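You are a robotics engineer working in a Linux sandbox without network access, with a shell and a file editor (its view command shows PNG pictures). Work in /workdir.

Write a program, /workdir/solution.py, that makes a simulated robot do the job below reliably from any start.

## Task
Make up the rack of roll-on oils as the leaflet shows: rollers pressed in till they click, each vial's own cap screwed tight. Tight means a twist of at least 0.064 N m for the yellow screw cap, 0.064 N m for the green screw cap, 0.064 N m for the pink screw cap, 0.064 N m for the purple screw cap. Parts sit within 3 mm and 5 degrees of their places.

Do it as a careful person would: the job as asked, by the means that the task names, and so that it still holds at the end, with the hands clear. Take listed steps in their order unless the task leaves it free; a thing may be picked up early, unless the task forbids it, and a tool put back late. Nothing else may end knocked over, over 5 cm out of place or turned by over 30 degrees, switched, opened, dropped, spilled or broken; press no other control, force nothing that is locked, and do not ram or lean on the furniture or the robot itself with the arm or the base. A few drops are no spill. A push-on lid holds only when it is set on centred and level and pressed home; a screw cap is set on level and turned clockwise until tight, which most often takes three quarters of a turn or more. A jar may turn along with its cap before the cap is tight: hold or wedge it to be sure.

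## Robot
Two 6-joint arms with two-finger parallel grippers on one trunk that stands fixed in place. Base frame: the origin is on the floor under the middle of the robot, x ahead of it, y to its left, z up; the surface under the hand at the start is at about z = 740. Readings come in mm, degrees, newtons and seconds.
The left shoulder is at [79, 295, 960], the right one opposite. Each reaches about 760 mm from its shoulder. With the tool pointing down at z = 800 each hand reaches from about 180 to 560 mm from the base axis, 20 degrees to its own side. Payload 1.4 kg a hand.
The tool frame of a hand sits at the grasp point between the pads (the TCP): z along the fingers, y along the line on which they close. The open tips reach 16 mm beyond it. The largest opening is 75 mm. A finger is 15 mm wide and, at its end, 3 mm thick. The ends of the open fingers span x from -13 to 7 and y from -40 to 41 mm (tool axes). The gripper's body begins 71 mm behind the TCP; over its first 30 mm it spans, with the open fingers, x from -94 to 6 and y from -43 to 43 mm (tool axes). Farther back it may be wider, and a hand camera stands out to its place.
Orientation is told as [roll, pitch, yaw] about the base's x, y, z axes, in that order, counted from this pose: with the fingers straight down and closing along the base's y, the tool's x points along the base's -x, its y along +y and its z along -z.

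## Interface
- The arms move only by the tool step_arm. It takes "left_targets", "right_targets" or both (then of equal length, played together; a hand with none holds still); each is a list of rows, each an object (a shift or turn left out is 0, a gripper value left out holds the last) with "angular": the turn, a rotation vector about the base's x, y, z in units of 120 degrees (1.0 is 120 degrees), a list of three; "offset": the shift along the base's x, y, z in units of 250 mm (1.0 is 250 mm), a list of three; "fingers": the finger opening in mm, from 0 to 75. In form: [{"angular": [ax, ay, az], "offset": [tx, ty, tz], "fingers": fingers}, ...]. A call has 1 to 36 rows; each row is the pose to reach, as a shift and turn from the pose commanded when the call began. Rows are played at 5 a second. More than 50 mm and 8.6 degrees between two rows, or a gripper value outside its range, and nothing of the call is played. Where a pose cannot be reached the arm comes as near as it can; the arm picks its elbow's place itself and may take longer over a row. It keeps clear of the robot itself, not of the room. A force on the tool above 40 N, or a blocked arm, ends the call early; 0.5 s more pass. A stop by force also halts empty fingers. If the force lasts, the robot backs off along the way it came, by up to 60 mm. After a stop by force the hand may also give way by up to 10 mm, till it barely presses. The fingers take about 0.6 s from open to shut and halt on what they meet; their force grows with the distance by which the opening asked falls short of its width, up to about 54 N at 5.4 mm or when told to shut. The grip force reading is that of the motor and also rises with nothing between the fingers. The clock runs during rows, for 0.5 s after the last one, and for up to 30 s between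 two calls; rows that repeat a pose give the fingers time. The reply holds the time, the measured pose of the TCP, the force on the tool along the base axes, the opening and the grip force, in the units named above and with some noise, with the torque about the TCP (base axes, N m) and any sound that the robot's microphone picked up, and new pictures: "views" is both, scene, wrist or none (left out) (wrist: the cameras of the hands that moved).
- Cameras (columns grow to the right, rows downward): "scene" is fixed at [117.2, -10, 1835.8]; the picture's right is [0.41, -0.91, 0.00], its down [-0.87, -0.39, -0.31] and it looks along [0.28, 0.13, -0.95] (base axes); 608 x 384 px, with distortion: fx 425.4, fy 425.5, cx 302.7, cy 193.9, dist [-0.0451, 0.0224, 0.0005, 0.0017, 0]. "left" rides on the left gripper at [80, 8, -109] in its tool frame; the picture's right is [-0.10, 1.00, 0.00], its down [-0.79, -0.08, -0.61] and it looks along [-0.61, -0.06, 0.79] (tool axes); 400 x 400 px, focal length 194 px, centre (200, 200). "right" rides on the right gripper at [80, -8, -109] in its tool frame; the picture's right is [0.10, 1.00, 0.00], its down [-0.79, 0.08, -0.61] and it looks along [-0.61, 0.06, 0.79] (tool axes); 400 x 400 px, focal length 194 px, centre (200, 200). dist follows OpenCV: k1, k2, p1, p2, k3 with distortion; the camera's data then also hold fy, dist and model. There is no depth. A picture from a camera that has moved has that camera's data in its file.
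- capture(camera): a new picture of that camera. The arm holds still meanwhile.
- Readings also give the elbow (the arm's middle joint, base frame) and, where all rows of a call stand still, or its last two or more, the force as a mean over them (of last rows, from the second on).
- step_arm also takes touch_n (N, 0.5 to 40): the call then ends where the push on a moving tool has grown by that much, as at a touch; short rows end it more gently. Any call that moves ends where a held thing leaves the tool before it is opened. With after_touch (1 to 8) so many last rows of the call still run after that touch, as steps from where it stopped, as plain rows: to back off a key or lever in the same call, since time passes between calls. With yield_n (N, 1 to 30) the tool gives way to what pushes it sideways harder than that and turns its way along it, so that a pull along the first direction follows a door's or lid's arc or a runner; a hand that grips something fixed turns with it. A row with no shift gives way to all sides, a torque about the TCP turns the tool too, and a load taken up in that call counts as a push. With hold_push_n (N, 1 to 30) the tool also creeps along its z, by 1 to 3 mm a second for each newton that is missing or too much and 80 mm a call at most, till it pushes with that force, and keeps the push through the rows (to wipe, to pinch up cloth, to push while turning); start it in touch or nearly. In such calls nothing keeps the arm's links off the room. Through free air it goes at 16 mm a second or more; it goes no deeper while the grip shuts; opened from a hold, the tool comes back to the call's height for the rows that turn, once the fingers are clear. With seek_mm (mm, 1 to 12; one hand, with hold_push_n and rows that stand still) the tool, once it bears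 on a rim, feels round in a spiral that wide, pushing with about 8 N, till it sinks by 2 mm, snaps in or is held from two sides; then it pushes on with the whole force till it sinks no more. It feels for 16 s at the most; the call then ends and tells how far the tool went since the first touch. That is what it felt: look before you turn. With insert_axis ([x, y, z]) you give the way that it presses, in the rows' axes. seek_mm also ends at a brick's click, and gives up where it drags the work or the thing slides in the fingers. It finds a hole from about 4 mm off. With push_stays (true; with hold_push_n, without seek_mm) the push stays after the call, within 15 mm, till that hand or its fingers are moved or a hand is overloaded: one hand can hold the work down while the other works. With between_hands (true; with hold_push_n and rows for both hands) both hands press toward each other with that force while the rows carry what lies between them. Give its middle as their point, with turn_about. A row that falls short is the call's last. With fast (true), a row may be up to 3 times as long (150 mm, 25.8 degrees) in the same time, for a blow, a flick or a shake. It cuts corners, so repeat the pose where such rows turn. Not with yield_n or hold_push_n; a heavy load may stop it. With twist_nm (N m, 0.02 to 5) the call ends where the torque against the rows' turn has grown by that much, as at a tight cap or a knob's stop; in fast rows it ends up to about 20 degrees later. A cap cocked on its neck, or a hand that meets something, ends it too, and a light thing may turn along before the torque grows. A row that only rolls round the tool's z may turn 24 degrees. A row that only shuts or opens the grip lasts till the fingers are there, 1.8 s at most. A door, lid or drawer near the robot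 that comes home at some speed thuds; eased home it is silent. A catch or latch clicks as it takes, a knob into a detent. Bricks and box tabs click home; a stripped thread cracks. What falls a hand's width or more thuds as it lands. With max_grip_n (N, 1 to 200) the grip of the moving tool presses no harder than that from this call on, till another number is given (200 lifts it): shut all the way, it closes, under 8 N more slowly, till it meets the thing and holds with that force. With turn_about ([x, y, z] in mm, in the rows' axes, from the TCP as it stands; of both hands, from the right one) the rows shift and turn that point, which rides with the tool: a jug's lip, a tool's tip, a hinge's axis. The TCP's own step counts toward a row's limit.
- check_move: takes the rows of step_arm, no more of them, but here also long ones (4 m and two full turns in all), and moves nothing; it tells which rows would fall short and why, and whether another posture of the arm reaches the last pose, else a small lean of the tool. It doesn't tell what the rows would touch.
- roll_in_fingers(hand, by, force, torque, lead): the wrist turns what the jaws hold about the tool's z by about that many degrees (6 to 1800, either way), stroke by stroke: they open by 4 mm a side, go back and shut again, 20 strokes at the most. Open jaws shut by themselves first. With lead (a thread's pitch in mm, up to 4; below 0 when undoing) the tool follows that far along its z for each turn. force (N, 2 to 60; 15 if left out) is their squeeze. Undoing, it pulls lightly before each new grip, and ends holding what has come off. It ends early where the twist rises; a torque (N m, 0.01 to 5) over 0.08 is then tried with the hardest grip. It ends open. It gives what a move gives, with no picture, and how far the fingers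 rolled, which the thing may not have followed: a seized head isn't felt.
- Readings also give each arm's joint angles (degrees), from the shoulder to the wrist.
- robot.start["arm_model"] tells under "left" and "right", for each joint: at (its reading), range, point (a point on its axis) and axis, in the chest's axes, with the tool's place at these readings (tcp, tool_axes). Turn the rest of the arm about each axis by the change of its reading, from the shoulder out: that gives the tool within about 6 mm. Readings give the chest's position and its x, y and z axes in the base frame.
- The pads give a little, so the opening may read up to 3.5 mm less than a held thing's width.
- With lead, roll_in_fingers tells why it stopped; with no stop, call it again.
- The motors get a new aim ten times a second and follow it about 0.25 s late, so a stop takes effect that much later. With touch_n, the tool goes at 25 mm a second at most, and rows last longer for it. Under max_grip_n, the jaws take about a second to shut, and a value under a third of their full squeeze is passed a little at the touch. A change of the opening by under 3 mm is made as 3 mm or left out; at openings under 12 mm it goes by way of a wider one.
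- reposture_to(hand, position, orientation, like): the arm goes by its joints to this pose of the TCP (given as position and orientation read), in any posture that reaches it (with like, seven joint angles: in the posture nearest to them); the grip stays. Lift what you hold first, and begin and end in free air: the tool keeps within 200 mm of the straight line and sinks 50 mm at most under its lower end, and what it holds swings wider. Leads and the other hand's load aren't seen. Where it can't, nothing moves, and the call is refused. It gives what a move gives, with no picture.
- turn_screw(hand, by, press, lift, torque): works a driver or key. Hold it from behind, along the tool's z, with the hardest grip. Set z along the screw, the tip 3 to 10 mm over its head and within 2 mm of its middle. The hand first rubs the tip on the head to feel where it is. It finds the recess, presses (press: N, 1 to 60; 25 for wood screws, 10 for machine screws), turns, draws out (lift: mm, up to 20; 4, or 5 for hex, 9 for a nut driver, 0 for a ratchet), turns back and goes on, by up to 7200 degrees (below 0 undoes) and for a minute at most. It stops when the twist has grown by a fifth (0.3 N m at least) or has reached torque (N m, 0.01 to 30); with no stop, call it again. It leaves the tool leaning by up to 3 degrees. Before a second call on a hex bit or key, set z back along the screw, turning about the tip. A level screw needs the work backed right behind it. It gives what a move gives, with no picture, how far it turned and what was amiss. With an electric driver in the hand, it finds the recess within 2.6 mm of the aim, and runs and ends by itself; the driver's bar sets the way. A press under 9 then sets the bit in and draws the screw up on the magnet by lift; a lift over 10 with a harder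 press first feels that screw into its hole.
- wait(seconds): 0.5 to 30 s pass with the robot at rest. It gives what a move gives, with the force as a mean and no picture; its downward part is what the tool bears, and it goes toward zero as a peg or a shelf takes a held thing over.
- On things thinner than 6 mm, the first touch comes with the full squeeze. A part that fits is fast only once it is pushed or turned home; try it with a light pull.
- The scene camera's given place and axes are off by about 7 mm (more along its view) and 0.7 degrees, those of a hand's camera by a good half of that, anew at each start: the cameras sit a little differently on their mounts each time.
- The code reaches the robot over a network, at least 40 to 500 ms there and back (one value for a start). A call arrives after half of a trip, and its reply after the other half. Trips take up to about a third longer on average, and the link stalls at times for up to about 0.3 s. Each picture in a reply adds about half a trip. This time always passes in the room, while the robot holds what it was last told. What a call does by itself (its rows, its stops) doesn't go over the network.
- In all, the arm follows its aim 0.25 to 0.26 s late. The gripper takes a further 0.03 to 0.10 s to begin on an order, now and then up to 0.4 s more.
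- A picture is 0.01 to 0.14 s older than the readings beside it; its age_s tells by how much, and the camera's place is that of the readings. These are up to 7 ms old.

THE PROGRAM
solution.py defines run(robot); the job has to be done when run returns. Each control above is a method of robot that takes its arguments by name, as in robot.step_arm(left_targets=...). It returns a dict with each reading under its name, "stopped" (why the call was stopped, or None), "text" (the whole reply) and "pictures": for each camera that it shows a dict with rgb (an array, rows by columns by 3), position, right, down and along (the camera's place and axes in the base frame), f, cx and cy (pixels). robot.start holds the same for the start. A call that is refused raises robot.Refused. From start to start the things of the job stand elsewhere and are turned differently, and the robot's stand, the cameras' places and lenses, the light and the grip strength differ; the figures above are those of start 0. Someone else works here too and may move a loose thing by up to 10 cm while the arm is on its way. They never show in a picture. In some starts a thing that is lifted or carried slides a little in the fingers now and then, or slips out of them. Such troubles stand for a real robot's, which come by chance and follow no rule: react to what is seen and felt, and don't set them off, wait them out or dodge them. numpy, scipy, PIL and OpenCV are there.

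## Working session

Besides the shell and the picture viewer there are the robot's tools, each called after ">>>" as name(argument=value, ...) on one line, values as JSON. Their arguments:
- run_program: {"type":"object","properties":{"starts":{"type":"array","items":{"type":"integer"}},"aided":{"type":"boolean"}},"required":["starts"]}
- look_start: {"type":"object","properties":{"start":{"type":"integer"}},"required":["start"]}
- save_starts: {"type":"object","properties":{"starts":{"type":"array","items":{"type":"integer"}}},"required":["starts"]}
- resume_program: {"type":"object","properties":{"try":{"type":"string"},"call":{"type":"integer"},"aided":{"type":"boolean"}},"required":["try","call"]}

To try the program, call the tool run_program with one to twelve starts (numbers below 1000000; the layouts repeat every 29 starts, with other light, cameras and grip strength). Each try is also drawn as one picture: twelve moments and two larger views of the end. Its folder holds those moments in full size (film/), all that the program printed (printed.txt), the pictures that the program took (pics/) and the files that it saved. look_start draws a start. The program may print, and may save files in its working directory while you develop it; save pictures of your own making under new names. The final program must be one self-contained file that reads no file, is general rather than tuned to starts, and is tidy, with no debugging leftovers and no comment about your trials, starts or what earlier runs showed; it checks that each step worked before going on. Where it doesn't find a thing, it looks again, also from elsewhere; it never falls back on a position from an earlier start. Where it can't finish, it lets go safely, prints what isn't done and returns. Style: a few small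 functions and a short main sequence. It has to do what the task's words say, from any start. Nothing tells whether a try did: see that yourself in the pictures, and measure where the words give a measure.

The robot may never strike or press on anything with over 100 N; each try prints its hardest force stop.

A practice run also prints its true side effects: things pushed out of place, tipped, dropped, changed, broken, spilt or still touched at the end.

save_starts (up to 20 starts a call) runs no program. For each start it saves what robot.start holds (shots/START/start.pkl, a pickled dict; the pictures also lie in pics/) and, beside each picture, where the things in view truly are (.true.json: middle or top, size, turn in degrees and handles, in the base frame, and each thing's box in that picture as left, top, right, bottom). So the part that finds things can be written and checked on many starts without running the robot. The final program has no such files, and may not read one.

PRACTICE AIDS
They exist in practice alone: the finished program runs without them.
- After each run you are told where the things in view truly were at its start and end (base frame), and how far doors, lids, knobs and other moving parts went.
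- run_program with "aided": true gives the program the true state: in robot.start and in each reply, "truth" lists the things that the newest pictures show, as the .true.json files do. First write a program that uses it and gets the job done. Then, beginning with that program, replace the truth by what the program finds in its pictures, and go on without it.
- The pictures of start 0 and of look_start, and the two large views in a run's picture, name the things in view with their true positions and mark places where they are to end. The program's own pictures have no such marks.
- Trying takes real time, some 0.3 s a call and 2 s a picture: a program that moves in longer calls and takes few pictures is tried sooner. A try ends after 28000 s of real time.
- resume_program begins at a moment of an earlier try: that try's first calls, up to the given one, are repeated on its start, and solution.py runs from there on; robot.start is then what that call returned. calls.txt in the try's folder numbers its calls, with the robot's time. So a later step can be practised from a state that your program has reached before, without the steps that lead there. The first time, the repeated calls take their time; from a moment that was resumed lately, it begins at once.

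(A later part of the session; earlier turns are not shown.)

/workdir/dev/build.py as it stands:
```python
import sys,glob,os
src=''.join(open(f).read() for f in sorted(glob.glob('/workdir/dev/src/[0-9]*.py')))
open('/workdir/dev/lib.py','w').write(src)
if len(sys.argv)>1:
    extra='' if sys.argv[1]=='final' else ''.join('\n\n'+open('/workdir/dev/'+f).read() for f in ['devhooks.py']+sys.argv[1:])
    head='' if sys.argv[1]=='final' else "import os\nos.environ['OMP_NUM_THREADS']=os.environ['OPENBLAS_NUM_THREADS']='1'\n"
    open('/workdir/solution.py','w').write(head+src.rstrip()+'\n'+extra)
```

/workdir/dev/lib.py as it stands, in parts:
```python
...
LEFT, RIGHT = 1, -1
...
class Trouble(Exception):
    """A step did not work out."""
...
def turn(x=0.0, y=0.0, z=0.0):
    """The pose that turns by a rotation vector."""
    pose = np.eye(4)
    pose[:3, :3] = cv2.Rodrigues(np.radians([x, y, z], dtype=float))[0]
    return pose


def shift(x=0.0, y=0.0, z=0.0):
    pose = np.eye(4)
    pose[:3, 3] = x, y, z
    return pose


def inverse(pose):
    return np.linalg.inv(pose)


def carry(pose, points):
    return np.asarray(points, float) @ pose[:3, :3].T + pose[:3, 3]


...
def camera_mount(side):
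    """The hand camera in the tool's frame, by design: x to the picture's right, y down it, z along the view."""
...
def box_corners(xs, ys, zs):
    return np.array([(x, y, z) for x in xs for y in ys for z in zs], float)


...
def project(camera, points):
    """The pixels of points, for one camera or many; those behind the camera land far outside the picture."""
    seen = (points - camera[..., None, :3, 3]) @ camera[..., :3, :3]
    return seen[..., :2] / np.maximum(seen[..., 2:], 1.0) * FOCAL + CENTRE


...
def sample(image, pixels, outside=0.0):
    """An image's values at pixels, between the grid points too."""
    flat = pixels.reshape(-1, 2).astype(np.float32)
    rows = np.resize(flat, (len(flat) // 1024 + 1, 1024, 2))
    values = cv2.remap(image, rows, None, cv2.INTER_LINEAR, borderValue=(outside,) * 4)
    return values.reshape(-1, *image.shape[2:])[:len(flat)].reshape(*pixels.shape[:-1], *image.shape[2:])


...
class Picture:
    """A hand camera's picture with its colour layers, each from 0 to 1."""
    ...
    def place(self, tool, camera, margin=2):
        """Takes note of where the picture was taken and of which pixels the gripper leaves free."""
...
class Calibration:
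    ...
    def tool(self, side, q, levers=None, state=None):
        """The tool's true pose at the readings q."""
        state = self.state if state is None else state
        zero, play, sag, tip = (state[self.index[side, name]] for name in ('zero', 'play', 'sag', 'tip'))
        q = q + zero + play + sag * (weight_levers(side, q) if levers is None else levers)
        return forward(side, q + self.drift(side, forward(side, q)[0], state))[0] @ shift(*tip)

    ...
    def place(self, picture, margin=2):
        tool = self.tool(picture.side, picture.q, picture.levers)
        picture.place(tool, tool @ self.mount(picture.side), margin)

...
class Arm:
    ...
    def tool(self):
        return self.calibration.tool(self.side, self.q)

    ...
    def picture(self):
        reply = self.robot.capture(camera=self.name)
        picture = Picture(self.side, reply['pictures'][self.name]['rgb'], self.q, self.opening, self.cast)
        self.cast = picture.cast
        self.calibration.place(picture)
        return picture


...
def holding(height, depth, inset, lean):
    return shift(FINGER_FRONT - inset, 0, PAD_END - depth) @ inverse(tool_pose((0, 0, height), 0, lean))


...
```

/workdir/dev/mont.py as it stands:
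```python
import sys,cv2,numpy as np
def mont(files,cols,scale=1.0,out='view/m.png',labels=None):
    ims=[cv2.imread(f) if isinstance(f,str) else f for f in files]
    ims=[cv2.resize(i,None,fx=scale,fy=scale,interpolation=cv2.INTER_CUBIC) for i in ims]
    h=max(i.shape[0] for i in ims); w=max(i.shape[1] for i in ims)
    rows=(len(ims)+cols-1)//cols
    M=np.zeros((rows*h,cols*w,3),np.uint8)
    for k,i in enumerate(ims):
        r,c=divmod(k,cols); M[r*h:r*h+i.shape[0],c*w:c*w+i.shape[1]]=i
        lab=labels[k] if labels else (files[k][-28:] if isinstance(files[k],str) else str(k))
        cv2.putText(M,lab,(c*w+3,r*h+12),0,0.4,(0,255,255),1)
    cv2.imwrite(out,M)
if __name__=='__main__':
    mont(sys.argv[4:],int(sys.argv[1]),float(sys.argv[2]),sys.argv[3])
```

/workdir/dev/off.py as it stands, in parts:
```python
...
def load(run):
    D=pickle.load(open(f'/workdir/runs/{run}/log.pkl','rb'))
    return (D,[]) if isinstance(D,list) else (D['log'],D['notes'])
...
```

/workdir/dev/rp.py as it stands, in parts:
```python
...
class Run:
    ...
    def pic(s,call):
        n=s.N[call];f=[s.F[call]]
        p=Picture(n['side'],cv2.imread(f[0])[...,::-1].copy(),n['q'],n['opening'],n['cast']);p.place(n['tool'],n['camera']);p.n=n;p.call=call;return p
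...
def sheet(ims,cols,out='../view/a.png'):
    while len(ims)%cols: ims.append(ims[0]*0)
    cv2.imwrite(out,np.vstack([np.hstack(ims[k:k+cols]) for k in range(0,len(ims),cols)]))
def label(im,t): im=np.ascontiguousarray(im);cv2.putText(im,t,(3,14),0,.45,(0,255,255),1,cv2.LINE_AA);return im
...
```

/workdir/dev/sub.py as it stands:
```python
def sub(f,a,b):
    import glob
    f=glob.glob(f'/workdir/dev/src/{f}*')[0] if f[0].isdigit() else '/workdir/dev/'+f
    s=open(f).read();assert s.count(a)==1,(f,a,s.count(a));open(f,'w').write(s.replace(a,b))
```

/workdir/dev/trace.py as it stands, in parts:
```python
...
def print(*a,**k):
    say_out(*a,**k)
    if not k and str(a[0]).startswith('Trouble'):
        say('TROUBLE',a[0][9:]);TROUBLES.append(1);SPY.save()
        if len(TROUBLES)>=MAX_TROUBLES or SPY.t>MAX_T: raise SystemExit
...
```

View /workdir/dev/chk.png

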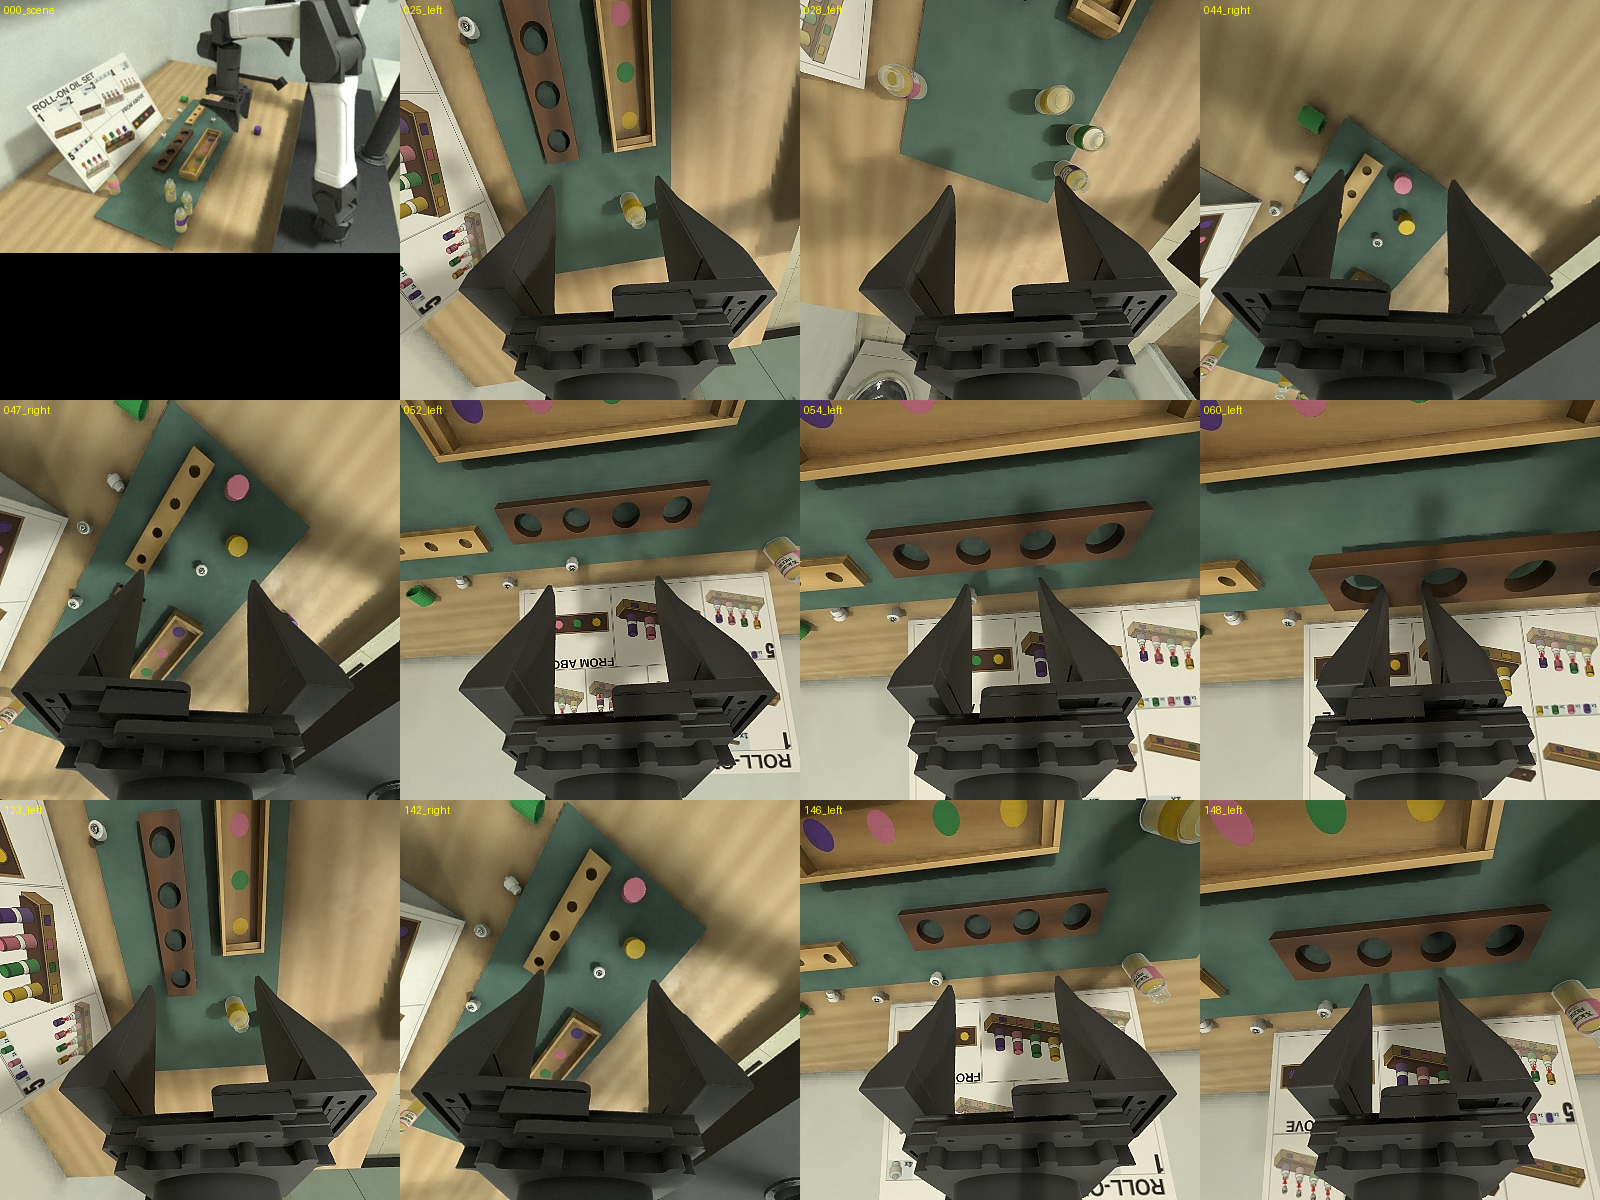

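```bash
cd /workdir/dev; grep -n -A24 "^def has_slid" src/65_*.py; sed -n 1,95p src/30_*.py; cat rp.py; grep -n "BOXES = " -A2 src/*.py; grep -n -A14 "def grips_for\|def grips" src/68_*.py | head -60
```

```text
227:def has_slid(part, hold, picture):
228-    """Whether a held part shows farther out along the fingers than where it was taken."""
229-    slides = np.arange(-6, 22, 0.75)
230-    votes, most = evidence(part, picture.tool @ np.array([shift(z=slide) for slide in slides]) @ hold, [picture])
231-    return votes[slides > 5].max() > votes[slides < 4].max() + 0.2 * (most.mean() + 10)
232-
233-
234-def apart(room, part, pictures):
235-    """The pictures without what could be taken for a part: the base, the leaflet and other parts of like colour."""
236-    bodies = [room.corners('base')]
237-    if part.kind != 'vial':
238-        reach, face = LEAFLET_HALF_WIDTH + 5, room.leaflet @ shift(0, -3, TABLE_Z) @ turn(x=-LEAFLET_LEAN)
239-        bodies.append(carry(face, box_corners((-reach, reach), (0,), (0, 120))))
240-    bodies += [carry(other.pose, other.skin()) for other in room.parts if other is not part and other.pose is not None
241-               and (other.colour == part.colour or 'vial' in (part.kind, other.kind))]
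242-    return [picture.without(bodies) for picture in pictures]
243-
244-
245-def search_part(room, part, pictures):
246-    """A part's pose anywhere on the table, or None."""
247-    def blurred(image, width):
248-        return cv2.GaussianBlur(image, (0, 0), width / CELL)
249-
250-    places = np.dstack([GRID, np.full(GRID.shape[:2], 760)]).reshape(-1, 3)
251-    near_board = (np.abs(carry(inverse(room.calibration.box('board')), places)[:, :2]) < (490, 330)).all(1)
# ---------------------------------------------------------------- pictures

BOARD_CHROMA, GRIPPER_CHROMA = (-0.25, -0.13), (-0.045, -0.07)


def project(camera, points):
    """The pixels of points, for one camera or many; those behind the camera land far outside the picture."""
    seen = (points - camera[..., None, :3, 3]) @ camera[..., :3, :3]
    return seen[..., :2] / np.maximum(seen[..., 2:], 1.0) * FOCAL + CENTRE


def on_level(camera, pixels, z):
    """Where the rays of pixels meet the height z."""
    pixels = np.asarray(pixels, float)
    rays = np.concatenate([(pixels - CENTRE) / FOCAL, np.ones_like(pixels[..., :1])], -1) @ camera[:3, :3].T
    return camera[:3, 3] + rays * (z - camera[2, 3]) / np.minimum(rays[..., 2:], -1e-3)


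def sample(image, pixels, outside=0.0):
    """An image's values at pixels, between the grid points too."""
    flat = pixels.reshape(-1, 2).astype(np.float32)
    rows = np.resize(flat, (len(flat) // 1024 + 1, 1024, 2))
    values = cv2.remap(image, rows, None, cv2.INTER_LINEAR, borderValue=(outside,) * 4)
    return values.reshape(-1, *image.shape[2:])[:len(flat)].reshape(*pixels.shape[:-1], *image.shape[2:])


def paint(mask, pixels):
    """Fills the convex hull of pixels."""
    hull = cv2.convexHull(np.round(np.clip(pixels.reshape(-1, 2), -2000, 2000) * 8).astype(np.int32))
    cv2.fillConvexPoly(mask, hull, 1, shift=3)


def grow(mask, by):
    return cv2.dilate(mask.astype(np.uint8), cv2.getStructuringElement(cv2.MORPH_ELLIPSE, (2 * by + 1,) * 2))


class Picture:
    """A hand camera's picture with its colour layers, each from 0 to 1."""

    def __init__(self, side, rgb, q, opening, cast):
        self.side, self.q, self.opening = side, q, opening
        self.rgb = rgb
        self.levers = weight_levers(side, q)
        self.camera = self.tool = self.free = self.clear = None
        self.cast = colour_cast(rgb, cast)
        red, blue, self.light = chroma(rgb, self.cast)
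        warmth, tint = red + 0.45 * blue, np.hypot(red + 0.03, blue + 0.08)
        self.layers = {
            'board': ramp(red, -0.02, -0.14) * ramp(red, -0.6, -0.45) * ramp(blue, -0.5, -0.35) * ramp(blue, 0.17, 0.07),
            'wood': ramp(red, 0.02, 0.1) * ramp(blue, -0.14, -0.24) * ramp(warmth, 0.16, 0.1) * ramp(warmth, -0.25, -0.1),
            'plate': ramp(warmth, 0.07, 0.13) * ramp(warmth, 0.36, 0.28) * ramp(blue, -0.08, -0.16),
            'white': ramp(tint, 0.14, 0.05) * ramp(self.light, 3.8, 4.2),
            'oil': ramp(warmth, -0.04, -0.09) * ramp(blue, -0.18, -0.28) * ramp(red, -0.2, -0.1) * ramp(blue, -1.0, -0.75),
            'pale': ramp(red, -0.17, -0.08) * ramp(red, 0.15, 0.08) * ramp(blue, -0.07, -0.13) * ramp(self.light, 3.6, 4.0),
            'glare': ramp(self.light, 5.35, 5.5),
            'yellow': ramp(blue, -0.6, -0.95) * ramp(warmth, -0.08, -0.2) * ramp(red, -0.15, 0.0),
            'green': ramp(red + blue, -0.55, -0.9) * ramp(red, -0.05, -0.25),
            'pink': ramp(red + blue, 0.1, 0.38) * ramp(red - blue, 0.0, 0.15),
            'purple': ramp(blue, 0.02, 0.3) * ramp(blue - red, -0.1, 0.05),
            'dark': ramp(self.light, 4.5, 3.9) * ramp(tint, 0.3, 0.2)}
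        self.edges = edge_field(rgb)
        self.layers['band'] = np.maximum.reduce([0.8 * self.layers['white'], *(self.layers[colour] for colour in COLOURS)])

    def place(self, tool, camera, margin=2):
        """Takes note of where the picture was taken and of which pixels the gripper leaves free."""
        self.tool, self.camera = tool, camera
        hidden = np.zeros((PIXELS, PIXELS), np.uint8)
        for finger in project(camera, carry(tool, finger_corners(self.opening))):
            for section in range(len(finger) - 1):
                paint(hidden, finger[section:section + 2])
        paint(hidden, project(camera, carry(tool, box_corners((-94, 9), (-52, 52), (-64, -135)))))
        self.free = self.clear = 1 - grow(hidden, margin).astype(np.float32)

    def without(self, bodies):
        """The same picture, in which the colours of bodies do not count."""
        hidden, same = np.zeros((PIXELS, PIXELS), np.uint8), copy(self)
        for points in bodies:
            paint(hidden, project(self.camera, points))
        same.free = self.free * (1 - grow(hidden, 1))
        return same


def chroma(rgb, cast):
    """The logarithms of red over green, of blue over green and of the brightness, with the camera's cast taken out."""
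    logs = np.log(cv2.GaussianBlur(rgb.astype(np.float32), (0, 0), 0.7) * np.exp([-cast[0], 0, -cast[1]], dtype=np.float32) + 6)
    return logs[..., 0] - logs[..., 1], logs[..., 2] - logs[..., 1], logs.mean(2)


def edge_field(rgb):
    """At each pixel, a vector at twice the angle of the colour's slope, about 1 long on an edge of any contrast."""
    logs = np.log(rgb.astype(np.float32) + 6)
    slope = (cv2.Sobel(logs, -1, 1, 0) + 1j * cv2.Sobel(logs, -1, 0, 1)) / 8
    doubled = (slope ** 2).mean(2) / (cv2.GaussianBlur((np.abs(slope) ** 2).mean(2), (0, 0), 1.3) + 0.0004)
    return np.dstack([doubled.real, doubled.imag]).astype(np.float32)

from off import *
import glob
class Run:
    def __init__(s,name):
        s.dir=f'/workdir/runs/{name}';D=pickle.load(open(s.dir+'/log.pkl','rb'));s.log,s.first=D['log'],D['first'];s.N={n['call']:n for n in D['notes']}
        F=sorted(glob.glob(s.dir+'/pics/*.png'),key=lambda f:int(os.path.basename(f).split('_')[0]));F=[f for f in F if not os.path.basename(f).startswith('000')];s.F=dict(zip(sorted(s.N)[::-1],F[::-1]))
    def o(s,call): return s.log[call-s.first]['o']
    def truth(s,call): return s.o(call).get('truth') or []
    def pic(s,call):
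        n=s.N[call];f=[s.F[call]]
        p=Picture(n['side'],cv2.imread(f[0])[...,::-1].copy(),n['q'],n['opening'],n['cast']);p.place(n['tool'],n['camera']);p.n=n;p.call=call;return p
    def room(s,call):
        n=s.N[call];c=Calibration()
        for k,B in n['boxes'].items(): c.set_box(k,(*B[:2,3],np.degrees(np.arctan2(B[1,0],B[0,0]))))
        c.plate_seated='plate' not in n['boxes'];r=Room(c);r.leaflet=n['leaflet'];r.parts=[Part(*p) for p in n['parts']];return r
def sheet(ims,cols,out='../view/a.png'):
    while len(ims)%cols: ims.append(ims[0]*0)
    cv2.imwrite(out,np.vstack([np.hstack(ims[k:k+cols]) for k in range(0,len(ims),cols)]))
def label(im,t): im=np.ascontiguousarray(im);cv2.putText(im,t,(3,14),0,.45,(0,255,255),1,cv2.LINE_AA);return im
def bench_of(path):
    class U(pickle.Unpickler):
        def persistent_load(s,k): return None if k in('robot','refused') else getattr(lib,k[6:])
    return U(open(path,'rb')).load()
if __name__=='__main__':
    ims=[];layers=sys.argv[1].split(',')
    for a in sys.argv[2:]:
        if '_' in a: R=Run(a);continue
        p=R.pic(int(a));ims.append(label(p.rgb[...,::-1],f'{a} {p.cast.round(2)}'))
        if layers!=['-']: ims.append((np.dstack([p.layers[k] for k in (layers*3)[:3]])*255).astype('u1'))
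    sheet(ims,4)
src/10_basics.py:18:BOXES = {'board': (340, 120, TABLE_Z, BOARD_Z), 'base': (119, 28, BOARD_Z, 777),
src/10_basics.py-19-         'plate': (113, 23, BOARD_Z, 763), 'block': (88, 16, BOARD_Z, 762)}
src/10_basics.py-20-SLOT_X = dict(zip(COLOURS, (-84.0, -28.0, 28.0, 84.0)))
31:def grips(kind):
32-    """The ways to hold a kind: the plate by its middle bridge, the others across their middle."""
33-    leans = range(0, 46, 5) if kind in BOXES else (*range(-50, 61, 5), *range(70, 141, 10), *range(-140, -59, 10))
34-    across = turn(z=90 if kind == 'plate' else 0)
35-    return [Grip(holding(height, depth, inset, lean) @ across, WIDTH[kind] + SPARE[kind], lean, cost)
36-            for lean in leans for height, depth, inset, cost in HOLDS[kind]]
37-
38-
39-def loose_grips(part):
40-    """The ways to take a part with the fingers' lowest corner: right below its middle, or higher up if it stands."""
41-    width, stands, ways = WIDTH[part.kind], part.pose[2, 2] > 0.99, []
42-    opening = width + SPARE[part.kind] if stands else min(np.hypot(width, LENGTH[part.kind]) + 9, 75)
43-    for lean in (*range(0, 40, 5), *np.arange(40, 61, 1.25)):
44-        for share, cost in ((0.85, 0), (0.65, 1), (0.45, 3), (0.2, 6)):
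45-            depth = share * width / 2 / (np.cos(np.radians(lean)) + np.sin(np.radians(lean)))
```

```bash
cd /workdir/dev; grep -n "note(" trace.py | cut -c1-330; sed -n 8,30p src/68_*.py; grep -n -A8 "def box_part" src/60_*.py; grep -n -A12 "def skin" src/6[05]_*.py | head -40; cat off.py | head -20
```

```text
19:    p=f(arm);p.call=SPY.n;p.truth=SPY.truth;SPY.note('pic',side=arm.side,q=arm.q,opening=arm.opening,cast=p.cast,tool=p.tool,camera=p.camera);return p
# front, and the cost of that choice.
HOLDS = {'vial': ((50, 13, 8, 0), (44, 9, 8, 1)), 'roller': ((15.5, 4, 8, 0), (14, 3, 5, 2)),
         'cap': ((19, 11, 8, 0), (16, 7, 7, 1)), 'plate': ((14, 7, 8, 0),), 'base': ((20, 9, 8, 0),)}


@dataclass
class Grip:
    """A way to hold a part. A loose grip takes it round its middle, however it lies."""
    hold: np.ndarray
    opening: float
    lean: float
    cost: float
    loose: bool = False

    def frame(self, part):
        """What hold places in the tool's frame."""
        return shift(*part.middle) if self.loose else part.pose


def holding(height, depth, inset, lean):
    return shift(FINGER_FRONT - inset, 0, PAD_END - depth) @ inverse(tool_pose((0, 0, height), 0, lean))


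102:    def box_part(self, name):
103-        return Part(name, 'brown', self.calibration.box(name) @ shift(z=BOARD_Z))
104-
105-    def footing(self, bases):
106-        """For each pose of the base: how far inside the board's rim its outermost dot lies."""
107-        on_board = inverse(self.calibration.box('board')) @ bases
108-        dots = on_board[..., :2, :] @ np.array([(x, 0, 0, 1) for x in SLOT_X.values()]).T
109-        return (np.reshape(BOXES['board'][:2], (2, 1)) - np.abs(dots)).min((-1, -2))
110-
src/60_room.py:33:    def skin(self):
src/60_room.py-34-        """Points on its outside, in its own frame."""
src/60_room.py-35-        if self.kind in BOXES:
src/60_room.py-36-            length, width = BOXES[self.kind][:2]
src/60_room.py-37-            return box_corners(np.linspace(-length, length, 20), (-width, 0, width), (0,))
src/60_room.py-38-        return np.concatenate([ring(8) * radius + UP * z for foot, top, radius in CYLINDERS[self.kind]
src/60_room.py-39-                               for z in np.linspace(foot, top, int((top - foot) / 15) + 2)])
src/60_room.py-40-
src/60_room.py-41-
src/60_room.py-42-def hand_skin(opening, side):
src/60_room.py-43-    """Points on the outside of the fingers, the gripper's body, the wrist and the camera."""
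src/60_room.py-44-    corners = finger_corners(opening, (0, 5, 10, 16, 23, 31, 42, 55, 68, 82))
src/60_room.py-45-    corners[:, 0, :, 2] = PAD_END
import os;os.environ['OMP_NUM_THREADS']=os.environ['OPENBLAS_NUM_THREADS']='1'
from lib import *
import pickle,time,lib,sys
from mont import mont
np.set_printoptions(precision=2,suppress=True,linewidth=170)
def readq(o,side):
    h=HAND[side];r,p,y=o[h+'_orientation'];return backward(side,shift(*o[h+'_position'])@turn(z=y)@turn(y=p)@turn(x=r)@FINGERS_DOWN)
def load(run):
    D=pickle.load(open(f'/workdir/runs/{run}/log.pkl','rb'))
    return (D,[]) if isinstance(D,list) else (D['log'],D['notes'])
def pictures(L):
    pics=[];cast={1:None,-1:None};last=None
    for i,e in enumerate(L):
        if 'left_position' in e['o']: last=e['o']
        for side,h in HAND.items():
            if h in e['o'].get('pictures',{}):
                pics.append(Picture(side,e['o']['pictures'][h]['rgb'],readq(last,side),last[h+'_grip_width'],cast[side]));cast[side]=pics[-1].cast;pics[-1].call=i
    return pics
def truth(L):
    d={}
```

```bash
cd /workdir/dev; cat > t94.py <<'E'
from rp import *
from multiprocessing import Pool
def shares(pose,p):
    pixels=project(p.camera,carry(pose,np.array([box_corners(end*np.linspace(72,108,10),np.linspace(-20,20,9),(14,)) for end in (-1,1)])))
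    free=sample(p.free,pixels)
    return (sample(p.layers['plate'],pixels)*free).sum(1)/np.maximum(free.sum(1),1),free.sum(1)
def one(d):
    R=Run(os.path.basename(d));out=[]
    lines=open(d+'/trace.txt').read().splitlines()
    a=[int(l.split()[0]) for l in lines if 'STEP seat_plate' in l];b=[int(l.split()[0]) for l in lines if 'STEP rack_vial' in l]
    if not a or not b or R.first: return []
    for c in sorted(R.N):
        n=R.N[c]
        if a[0]<c<b[0] and 22<n['opening']<27:
            p=R.pic(c)
            lean=min(range(0,46,5),key=lambda l:-(p.tool@holding(14,7,8,l))[2,2])
            pose=p.tool@holding(14,7,8,lean)@turn(z=90)
            s,f=shares(pose,p);m=[shares(pose@shift(x),p)[0] for x in (-56,56)]
            out.append((os.path.basename(d),c,lean,s,f,m))
    return out
if __name__=='__main__':
    D=[d for r in ('031','033','034','037','039','043') for d in sorted(glob.glob(f'../runs/{r}_start*')) if os.path.exists(d+'/log.pkl')]
    O=sum(Pool(4).map(one,D),[]);print(len(D),len(O))
    O.sort(key=lambda o:o[3].min()/max(o[3].max(),1e-3))
    for o in O[:10]: print(o)
    print('max',np.percentile([o[3].max() for o in O],[0,1,5,50,100]),'free',np.percentile([o[4].min() for o in O],[0,1,5,50,100]))
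    print('off',np.percentile([m.min()/max(m.max(),1e-3) for o in O for m in o[5]],[0,50,90,95,99,100]))
E
python3 build.py final >/dev/null; ls lib.py; time python3 t94.py
```

```text
lib.py
72 235
('039_start2036', 89, 25, array([0.03, 0.37], dtype=float32), array([90., 90.], dtype=float32), [array([0.  , 0.23], dtype=float32), array([0.13, 0.  ], dtype=float32)])
('033_start94', 47, 30, array([0.42, 0.05], dtype=float32), array([90., 90.], dtype=float32), [array([0.  , 0.16], dtype=float32), array([0.3, 0. ], dtype=float32)])
('033_start104', 47, 25, array([0.59, 0.08], dtype=float32), array([90., 90.], dtype=float32), [array([0. , 0.3], dtype=float32), array([0.5, 0. ], dtype=float32)])
('034_start143', 47, 35, array([0.32, 0.04], dtype=float32), array([90., 90.], dtype=float32), [array([0.  , 0.13], dtype=float32), array([0.34, 0.  ], dtype=float32)])
('031_start33', 51, 15, array([0.42, 0.07], dtype=float32), array([90., 90.], dtype=float32), [array([0.  , 0.41], dtype=float32), array([0.33, 0.  ], dtype=float32)])
('037_start138', 49, 10, array([0.4 , 0.07], dtype=float32), array([90., 90.], dtype=float32), [array([0.  , 0.31], dtype=float32), array([0.32, 0.  ], dtype=float32)])
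('039_start2037', 47, 30, array([0.51, 0.09], dtype=float32), array([90., 90.], dtype=float32), [array([0.  , 0.25], dtype=float32), array([0.38, 0.  ], dtype=float32)])
('034_start116', 47, 20, array([0.61, 0.11], dtype=float32), array([90., 90.], dtype=float32), [array([0.  , 0.25], dtype=float32), array([0.51, 0.  ], dtype=float32)])
('034_start116', 51, 20, array([0.43, 0.08], dtype=float32), array([90., 90.], dtype=float32), [array([0.  , 0.28], dtype=float32), array([0.34, 0.  ], dtype=float32)])
('031_start25', 92, 30, array([0.45, 0.09], dtype=float32), array([90., 90.], dtype=float32), [array([0.  , 0.18], dtype=float32), array([0.34, 0.  ], dtype=float32)])
max [0.2  0.22 0.27 0.47 0.8 ] free [89.   89.34 90.   90.   90.  ]
off [0.   0.   0.   0.   0.21 0.5 ]
real	0m6.903s
user	0m12.180s
sys	0m1.011s
```

```bash
cd /workdir/dev; cat > t95.py <<'E'
from rp import *
from multiprocessing import Pool
G=box_corners(np.linspace(66,108,15),np.linspace(-20,20,11),(14,));G=G[np.hypot(G[:,0]-84,G[:,1])>18]
def shares(pose,p):
    pixels=project(p.camera,carry(pose,np.array([G,G*[-1,1,1]])))
    return np.array([sample(p.layers[k],pixels).mean(1) for k in ('plate','board','wood','white')]),pixels
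def one(d):
    R=Run(os.path.basename(d));out=[]
    lines=open(d+'/trace.txt').read().splitlines()
    a=[int(l.split()[0]) for l in lines if 'STEP seat_plate' in l];b=[int(l.split()[0]) for l in lines if 'STEP rack_vial' in l]
    if not a or not b or R.first: return []
    for c in sorted(R.N):
        n=R.N[c]
        if a[0]<c<b[0] and 22<n['opening']<27:
            p=R.pic(c)
            lean=min(range(0,46,5),key=lambda l:-(p.tool@holding(14,7,8,l))[2,2])
            pose=p.tool@holding(14,7,8,lean)@turn(z=90)
            s,px=shares(pose,p);m=np.array([shares(pose@shift(x),p)[0][:,k] for k,x in enumerate((56,-56))])
            im=p.rgb[...,::-1].copy()
            for u in px.reshape(-1,2): cv2.circle(im,tuple(int(v) for v in u),0,(0,255,255),-1)
            out.append((os.path.basename(d),c,lean,s,m,im))
    return out
if __name__=='__main__':
    D=[d for r in ('031','033','034','037','039','043') for d in sorted(glob.glob(f'../runs/{r}_start*')) if os.path.exists(d+'/log.pkl')]
    O=sum(Pool(4).map(one,D),[]);print(len(D),len(O))
    S=np.concatenate([o[3].T for o in O]);M=np.concatenate([o[4] for o in O]);P=[0,1,5,25,50,75,95,99,100]
    for k,n in enumerate(('plate','board','wood','white')): print(n,np.percentile(S[:,k],P),np.percentile(M[:,k],P))
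    O.sort(key=lambda o:o[3][0].min())
    sheet([label(o[5],f'{o[0]} {o[1]} {o[3][0].round(2)}') for o in O[:8]],4,'chk.png')
E
python3 t95.py
```

```text
72 235
plate [0.   0.01 0.04 0.17 0.33 0.48 0.69 0.81 0.84] [0.   0.   0.   0.   0.   0.   0.   0.02 0.03]
board [0.   0.   0.   0.   0.   0.   0.08 0.3  0.45] [0.   0.   0.   0.05 0.14 0.25 0.43 0.48 0.5 ]
wood [0.29 0.36 0.46 0.67 0.77 0.83 0.91 0.93 0.96] [0.   0.   0.   0.02 0.25 0.4  0.57 0.65 0.73]
white [0.   0.   0.   0.   0.   0.01 0.09 0.17 0.2 ] [0.   0.   0.   0.   0.   0.01 0.12 0.36 0.66]
```

View /workdir/dev/chk.png

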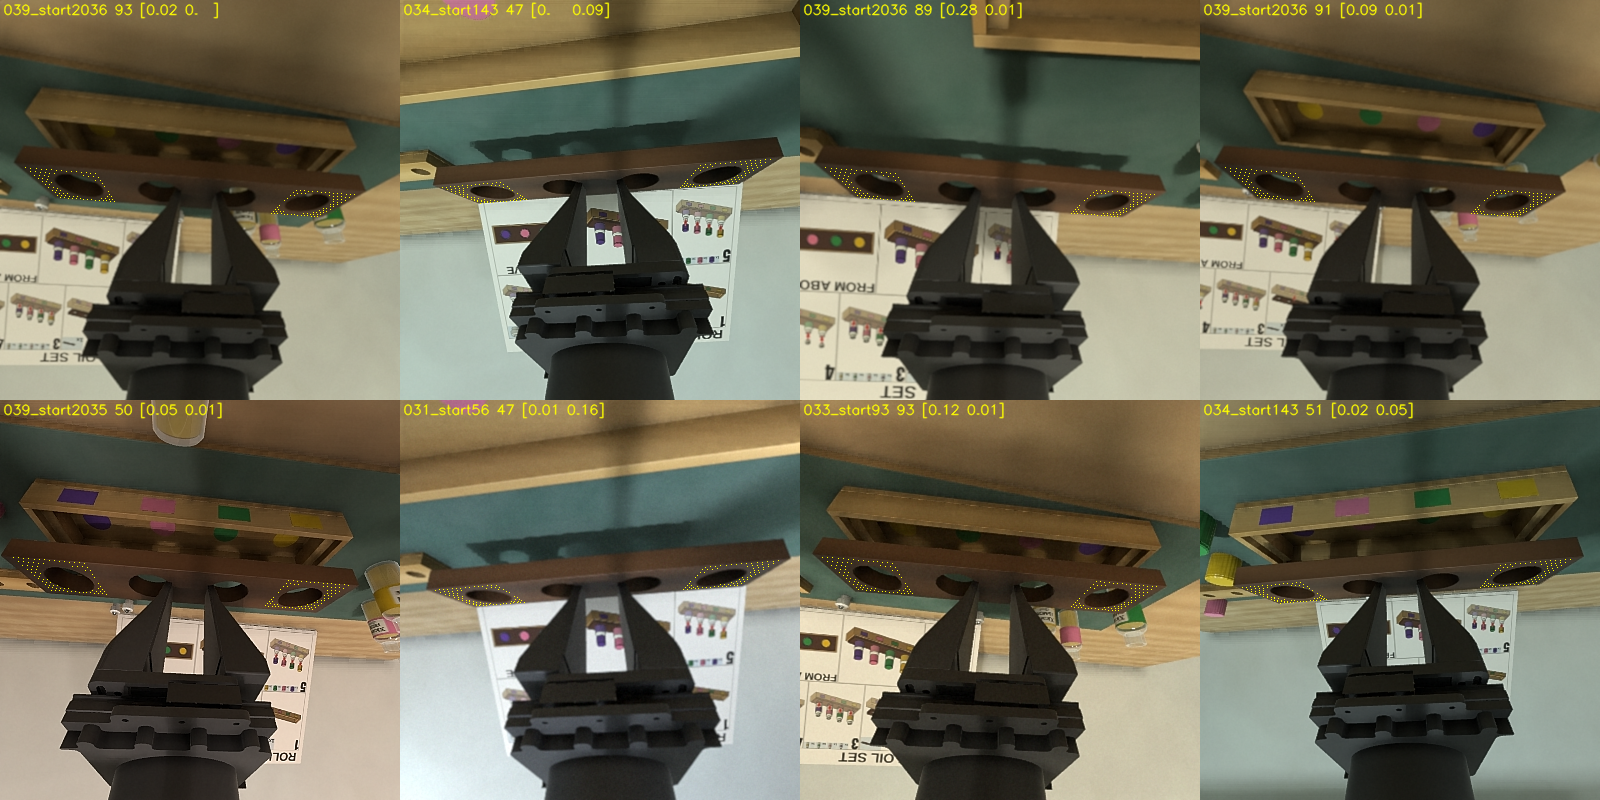

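```bash
cd /workdir/dev; sed -i 's/^G=.*/G=box_corners(np.linspace(68,108,11),(-23,23),(3,7,11))/; s/return np.array(\[sample(p.layers\[k\],pixels).mean(1)/return np.array([2*sample(p.layers[k],pixels).mean(1)/' t95.py; python3 t95.py
```

```text
72 235
plate [0.23 0.38 0.52 0.84 1.11 1.33 1.55 1.78 1.93] [0.   0.   0.   0.   0.   0.02 0.04 0.06 0.09]
board [0.   0.   0.   0.   0.   0.   0.12 0.27 0.41] [0.   0.   0.   0.12 0.35 0.63 1.09 1.27 1.36]
wood [0.69 0.94 1.08 1.33 1.49 1.64 1.86 1.95 1.98] [0.   0.   0.   0.08 0.59 0.89 1.13 1.35 1.51]
white [0.   0.   0.   0.   0.   0.   0.06 0.16 0.22] [0.   0.   0.   0.   0.   0.03 0.28 0.73 1.09]
```

View /workdir/dev/chk.png

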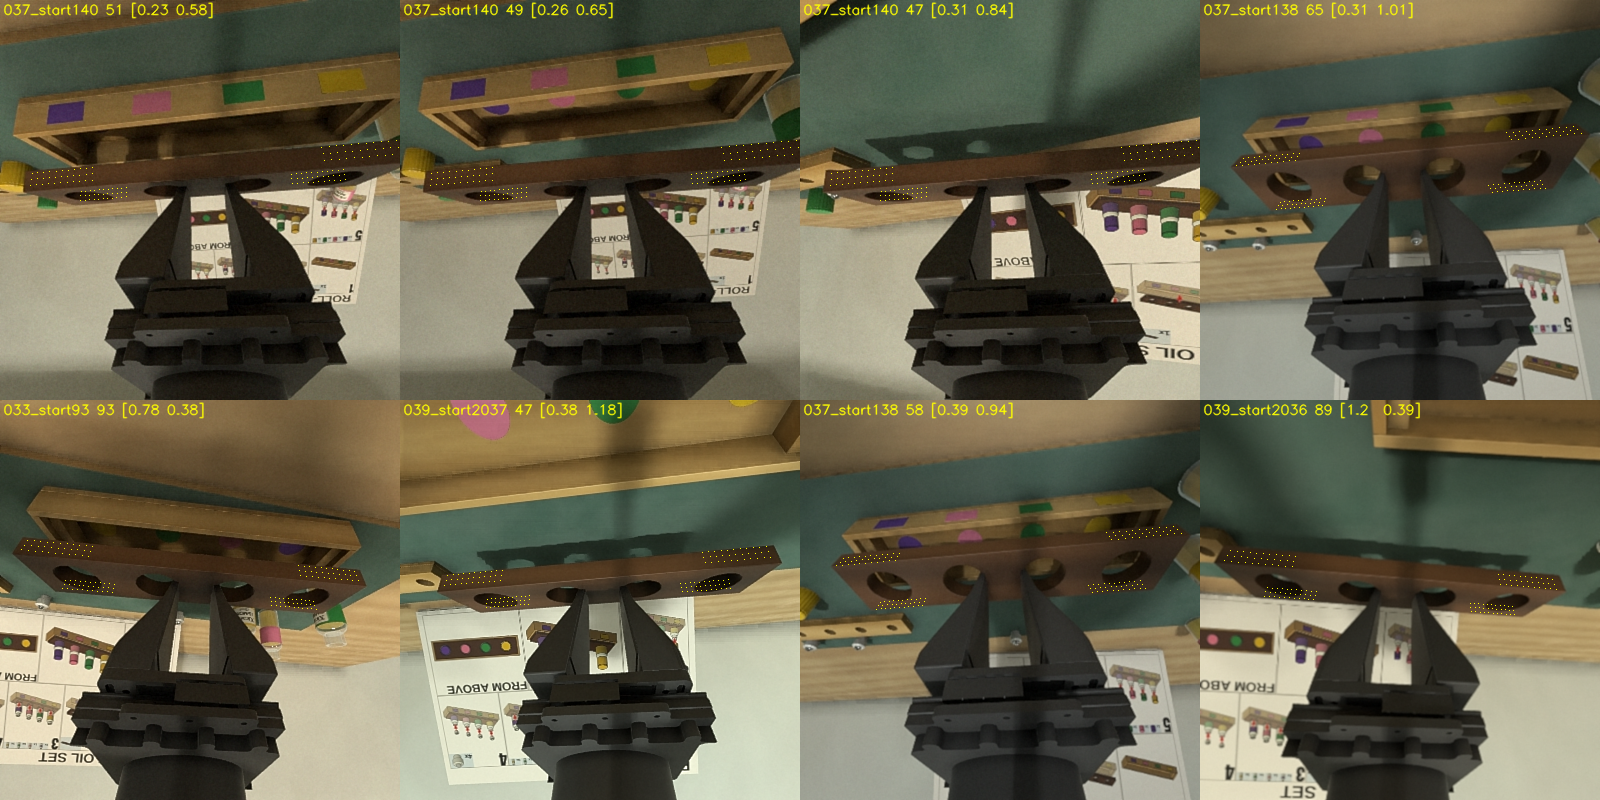

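```bash
cd /workdir/dev; python3 - <<'E'
from sub import sub
sub('65_', '''def has_slid(part, hold, picture):
    """Whether a held part shows farther out along the fingers than where it was taken."""
''', '''def lacks_an_end(hold, picture):
    """Whether a held plate shows only one of its ends where they should be, as when it is held by the wrong holes."""
    ends = np.array([box_corners(end * np.linspace(68, 108, 11), (-23, -12, 12, 23), (3, 7, 11)) for end in (-1, 1)])
    shares = sample(picture.layers['plate'], project(picture.camera, carry(picture.tool @ hold, ends))).mean(1)
    return shares.min() < 0.1 * shares.max()


def has_slid(part, hold, picture):
    """Whether a held part shows farther out along the fingers than where it was taken."""
''')
sub('70_', '''            raise Trouble(f'the {part.name} has slid in the fingers')
''', '''            raise Trouble(f'the {part.name} has slid in the fingers')
        if part.kind == 'plate' and lacks_an_end(self.load.hold, picture):
            raise Trouble('the plate is not held by its middle')
''')
E
python3 build.py final; cat > t96.py <<'E'
from rp import *
import json
from multiprocessing import Pool
def ratio(hold,p):
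    ends = np.array([box_corners(end * np.linspace(68, 108, 11), (-23, -12, 12, 23), (3, 7, 11)) for end in (-1, 1)])
    s = sample(p.layers['plate'], project(p.camera, carry(p.tool @ hold, ends))).mean(1)
    return s.min()/s.max()
def hold_of(p):
    lean=min(range(0,46,5),key=lambda l:-(p.tool@holding(14,7,8,l))[2,2]);return holding(14,7,8,lean)@turn(z=90)
def one(d):
    R=Run(os.path.basename(d));out=[]
    lines=open(d+'/trace.txt').read().splitlines()
    a=[int(l.split()[0]) for l in lines if 'STEP seat_plate' in l];b=[int(l.split()[0]) for l in lines if 'STEP rack_vial' in l]
    if not a or not b or R.first: return []
    for c in sorted(R.N):
        if a[0]<c<b[0] and 22<R.N[c]['opening']<27:
            p=R.pic(c);h=hold_of(p)
            out.append((ratio(h,p),lacks_an_end(h,p),min(ratio(shift(*e)@h,p) for e in [(3,0,0),(-3,0,0),(0,0,5),(0,0,-3),(0,4,0),(0,-4,0)])))
    return out
if __name__=='__main__':
    D=[d for r in ('027','031','033','034','037','039','043') for d in sorted(glob.glob(f'../runs/{r}_start*')) if os.path.exists(d+'/log.pkl') and r!='027']
    O=np.array(sum(Pool(4).map(one,D),[]),float);print(len(O),np.sort(O[:,0])[:8],O[:,1].sum(),np.sort(O[:,2])[:8])
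    cast=None
    for f in sorted(glob.glob('../runs/049_start4033/pics/*_left.png'))[:32]:
        n=int(os.path.basename(f)[:3]);J=json.load(open(f[:-3]+'json'));J=J.get('camera',J)
        p=Picture(LEFT,cv2.imread(f)[...,::-1].copy(),np.array([0,20,90,70,90,0.]),24.7,cast);cast=p.cast
        cam=shift(*J['position']);cam[:3,:3]=np.c_[J['right'],J['down'],J['along']];p.place(cam@inverse(camera_mount(LEFT)),cam)
        if 60<=n<=92 or n in (154,156,158): print(n,round(ratio(hold_of(p),p),3),lacks_an_end(hold_of(p),p),end='; ')
E
head -c 300 ../runs/049_start4033/pics/060_left.json; echo; cat lib.py | head -5; python3 t96.py
```

```text
{"position": [432.4, 90.5, 900.9], "right": [0.0422, 0.9972, -0.0613], "down": [0.5527, 0.0279, 0.8329], "along": [0.8324, -0.069, -0.55], "f": 194.1, "cx": 200.0, "cy": 200.0, "age_s": 0.036}
"""Makes up the rack of roll-on oils. Units: mm, degrees, newtons. Poses are 4 x 4 matrices in the base frame."""
from contextlib import suppress
from copy import copy
from dataclasses import dataclass, replace
from functools import cache
235 [0.26 0.33 0.35 0.35 0.37 0.38 0.39 0.39] 0.0 [0.16 0.29 0.3  0.3  0.31 0.32 0.32 0.33]
60 0.0 True; 63 0.0 True; 65 0.0 True; 72 0.0 True; 74 0.0 True; 81 0.0 True; 83 0.0 True; 90 0.0 True; 92 0.0 True; 154 0.777 False; 156 0.922 False; 158 0.902 False; 
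```

```bash
cd /workdir/dev; python3 build.py final; rm -rf src_050; cp -r src src_050; cp ../solution.py final_050.py; diff final_048.py ../solution.py; awk 'length>128' ../solution.py | wc -l
```

```text
1181a1182,1188
> def lacks_an_end(hold, picture):
>     """Whether a held plate shows only one of its ends where they should be, as when it is held by the wrong holes."""
>     ends = np.array([box_corners(end * np.linspace(68, 108, 11), (-23, -12, 12, 23), (3, 7, 11)) for end in (-1, 1)])
>     shares = sample(picture.layers['plate'], project(picture.camera, carry(picture.tool @ hold, ends))).mean(1)
>     return shares.min() < 0.1 * shares.max()
> 
> 
1650a1658,1659
>         if part.kind == 'plate' and lacks_an_end(self.load.hold, picture):
>             raise Trouble('the plate is not held by its middle')
0
```

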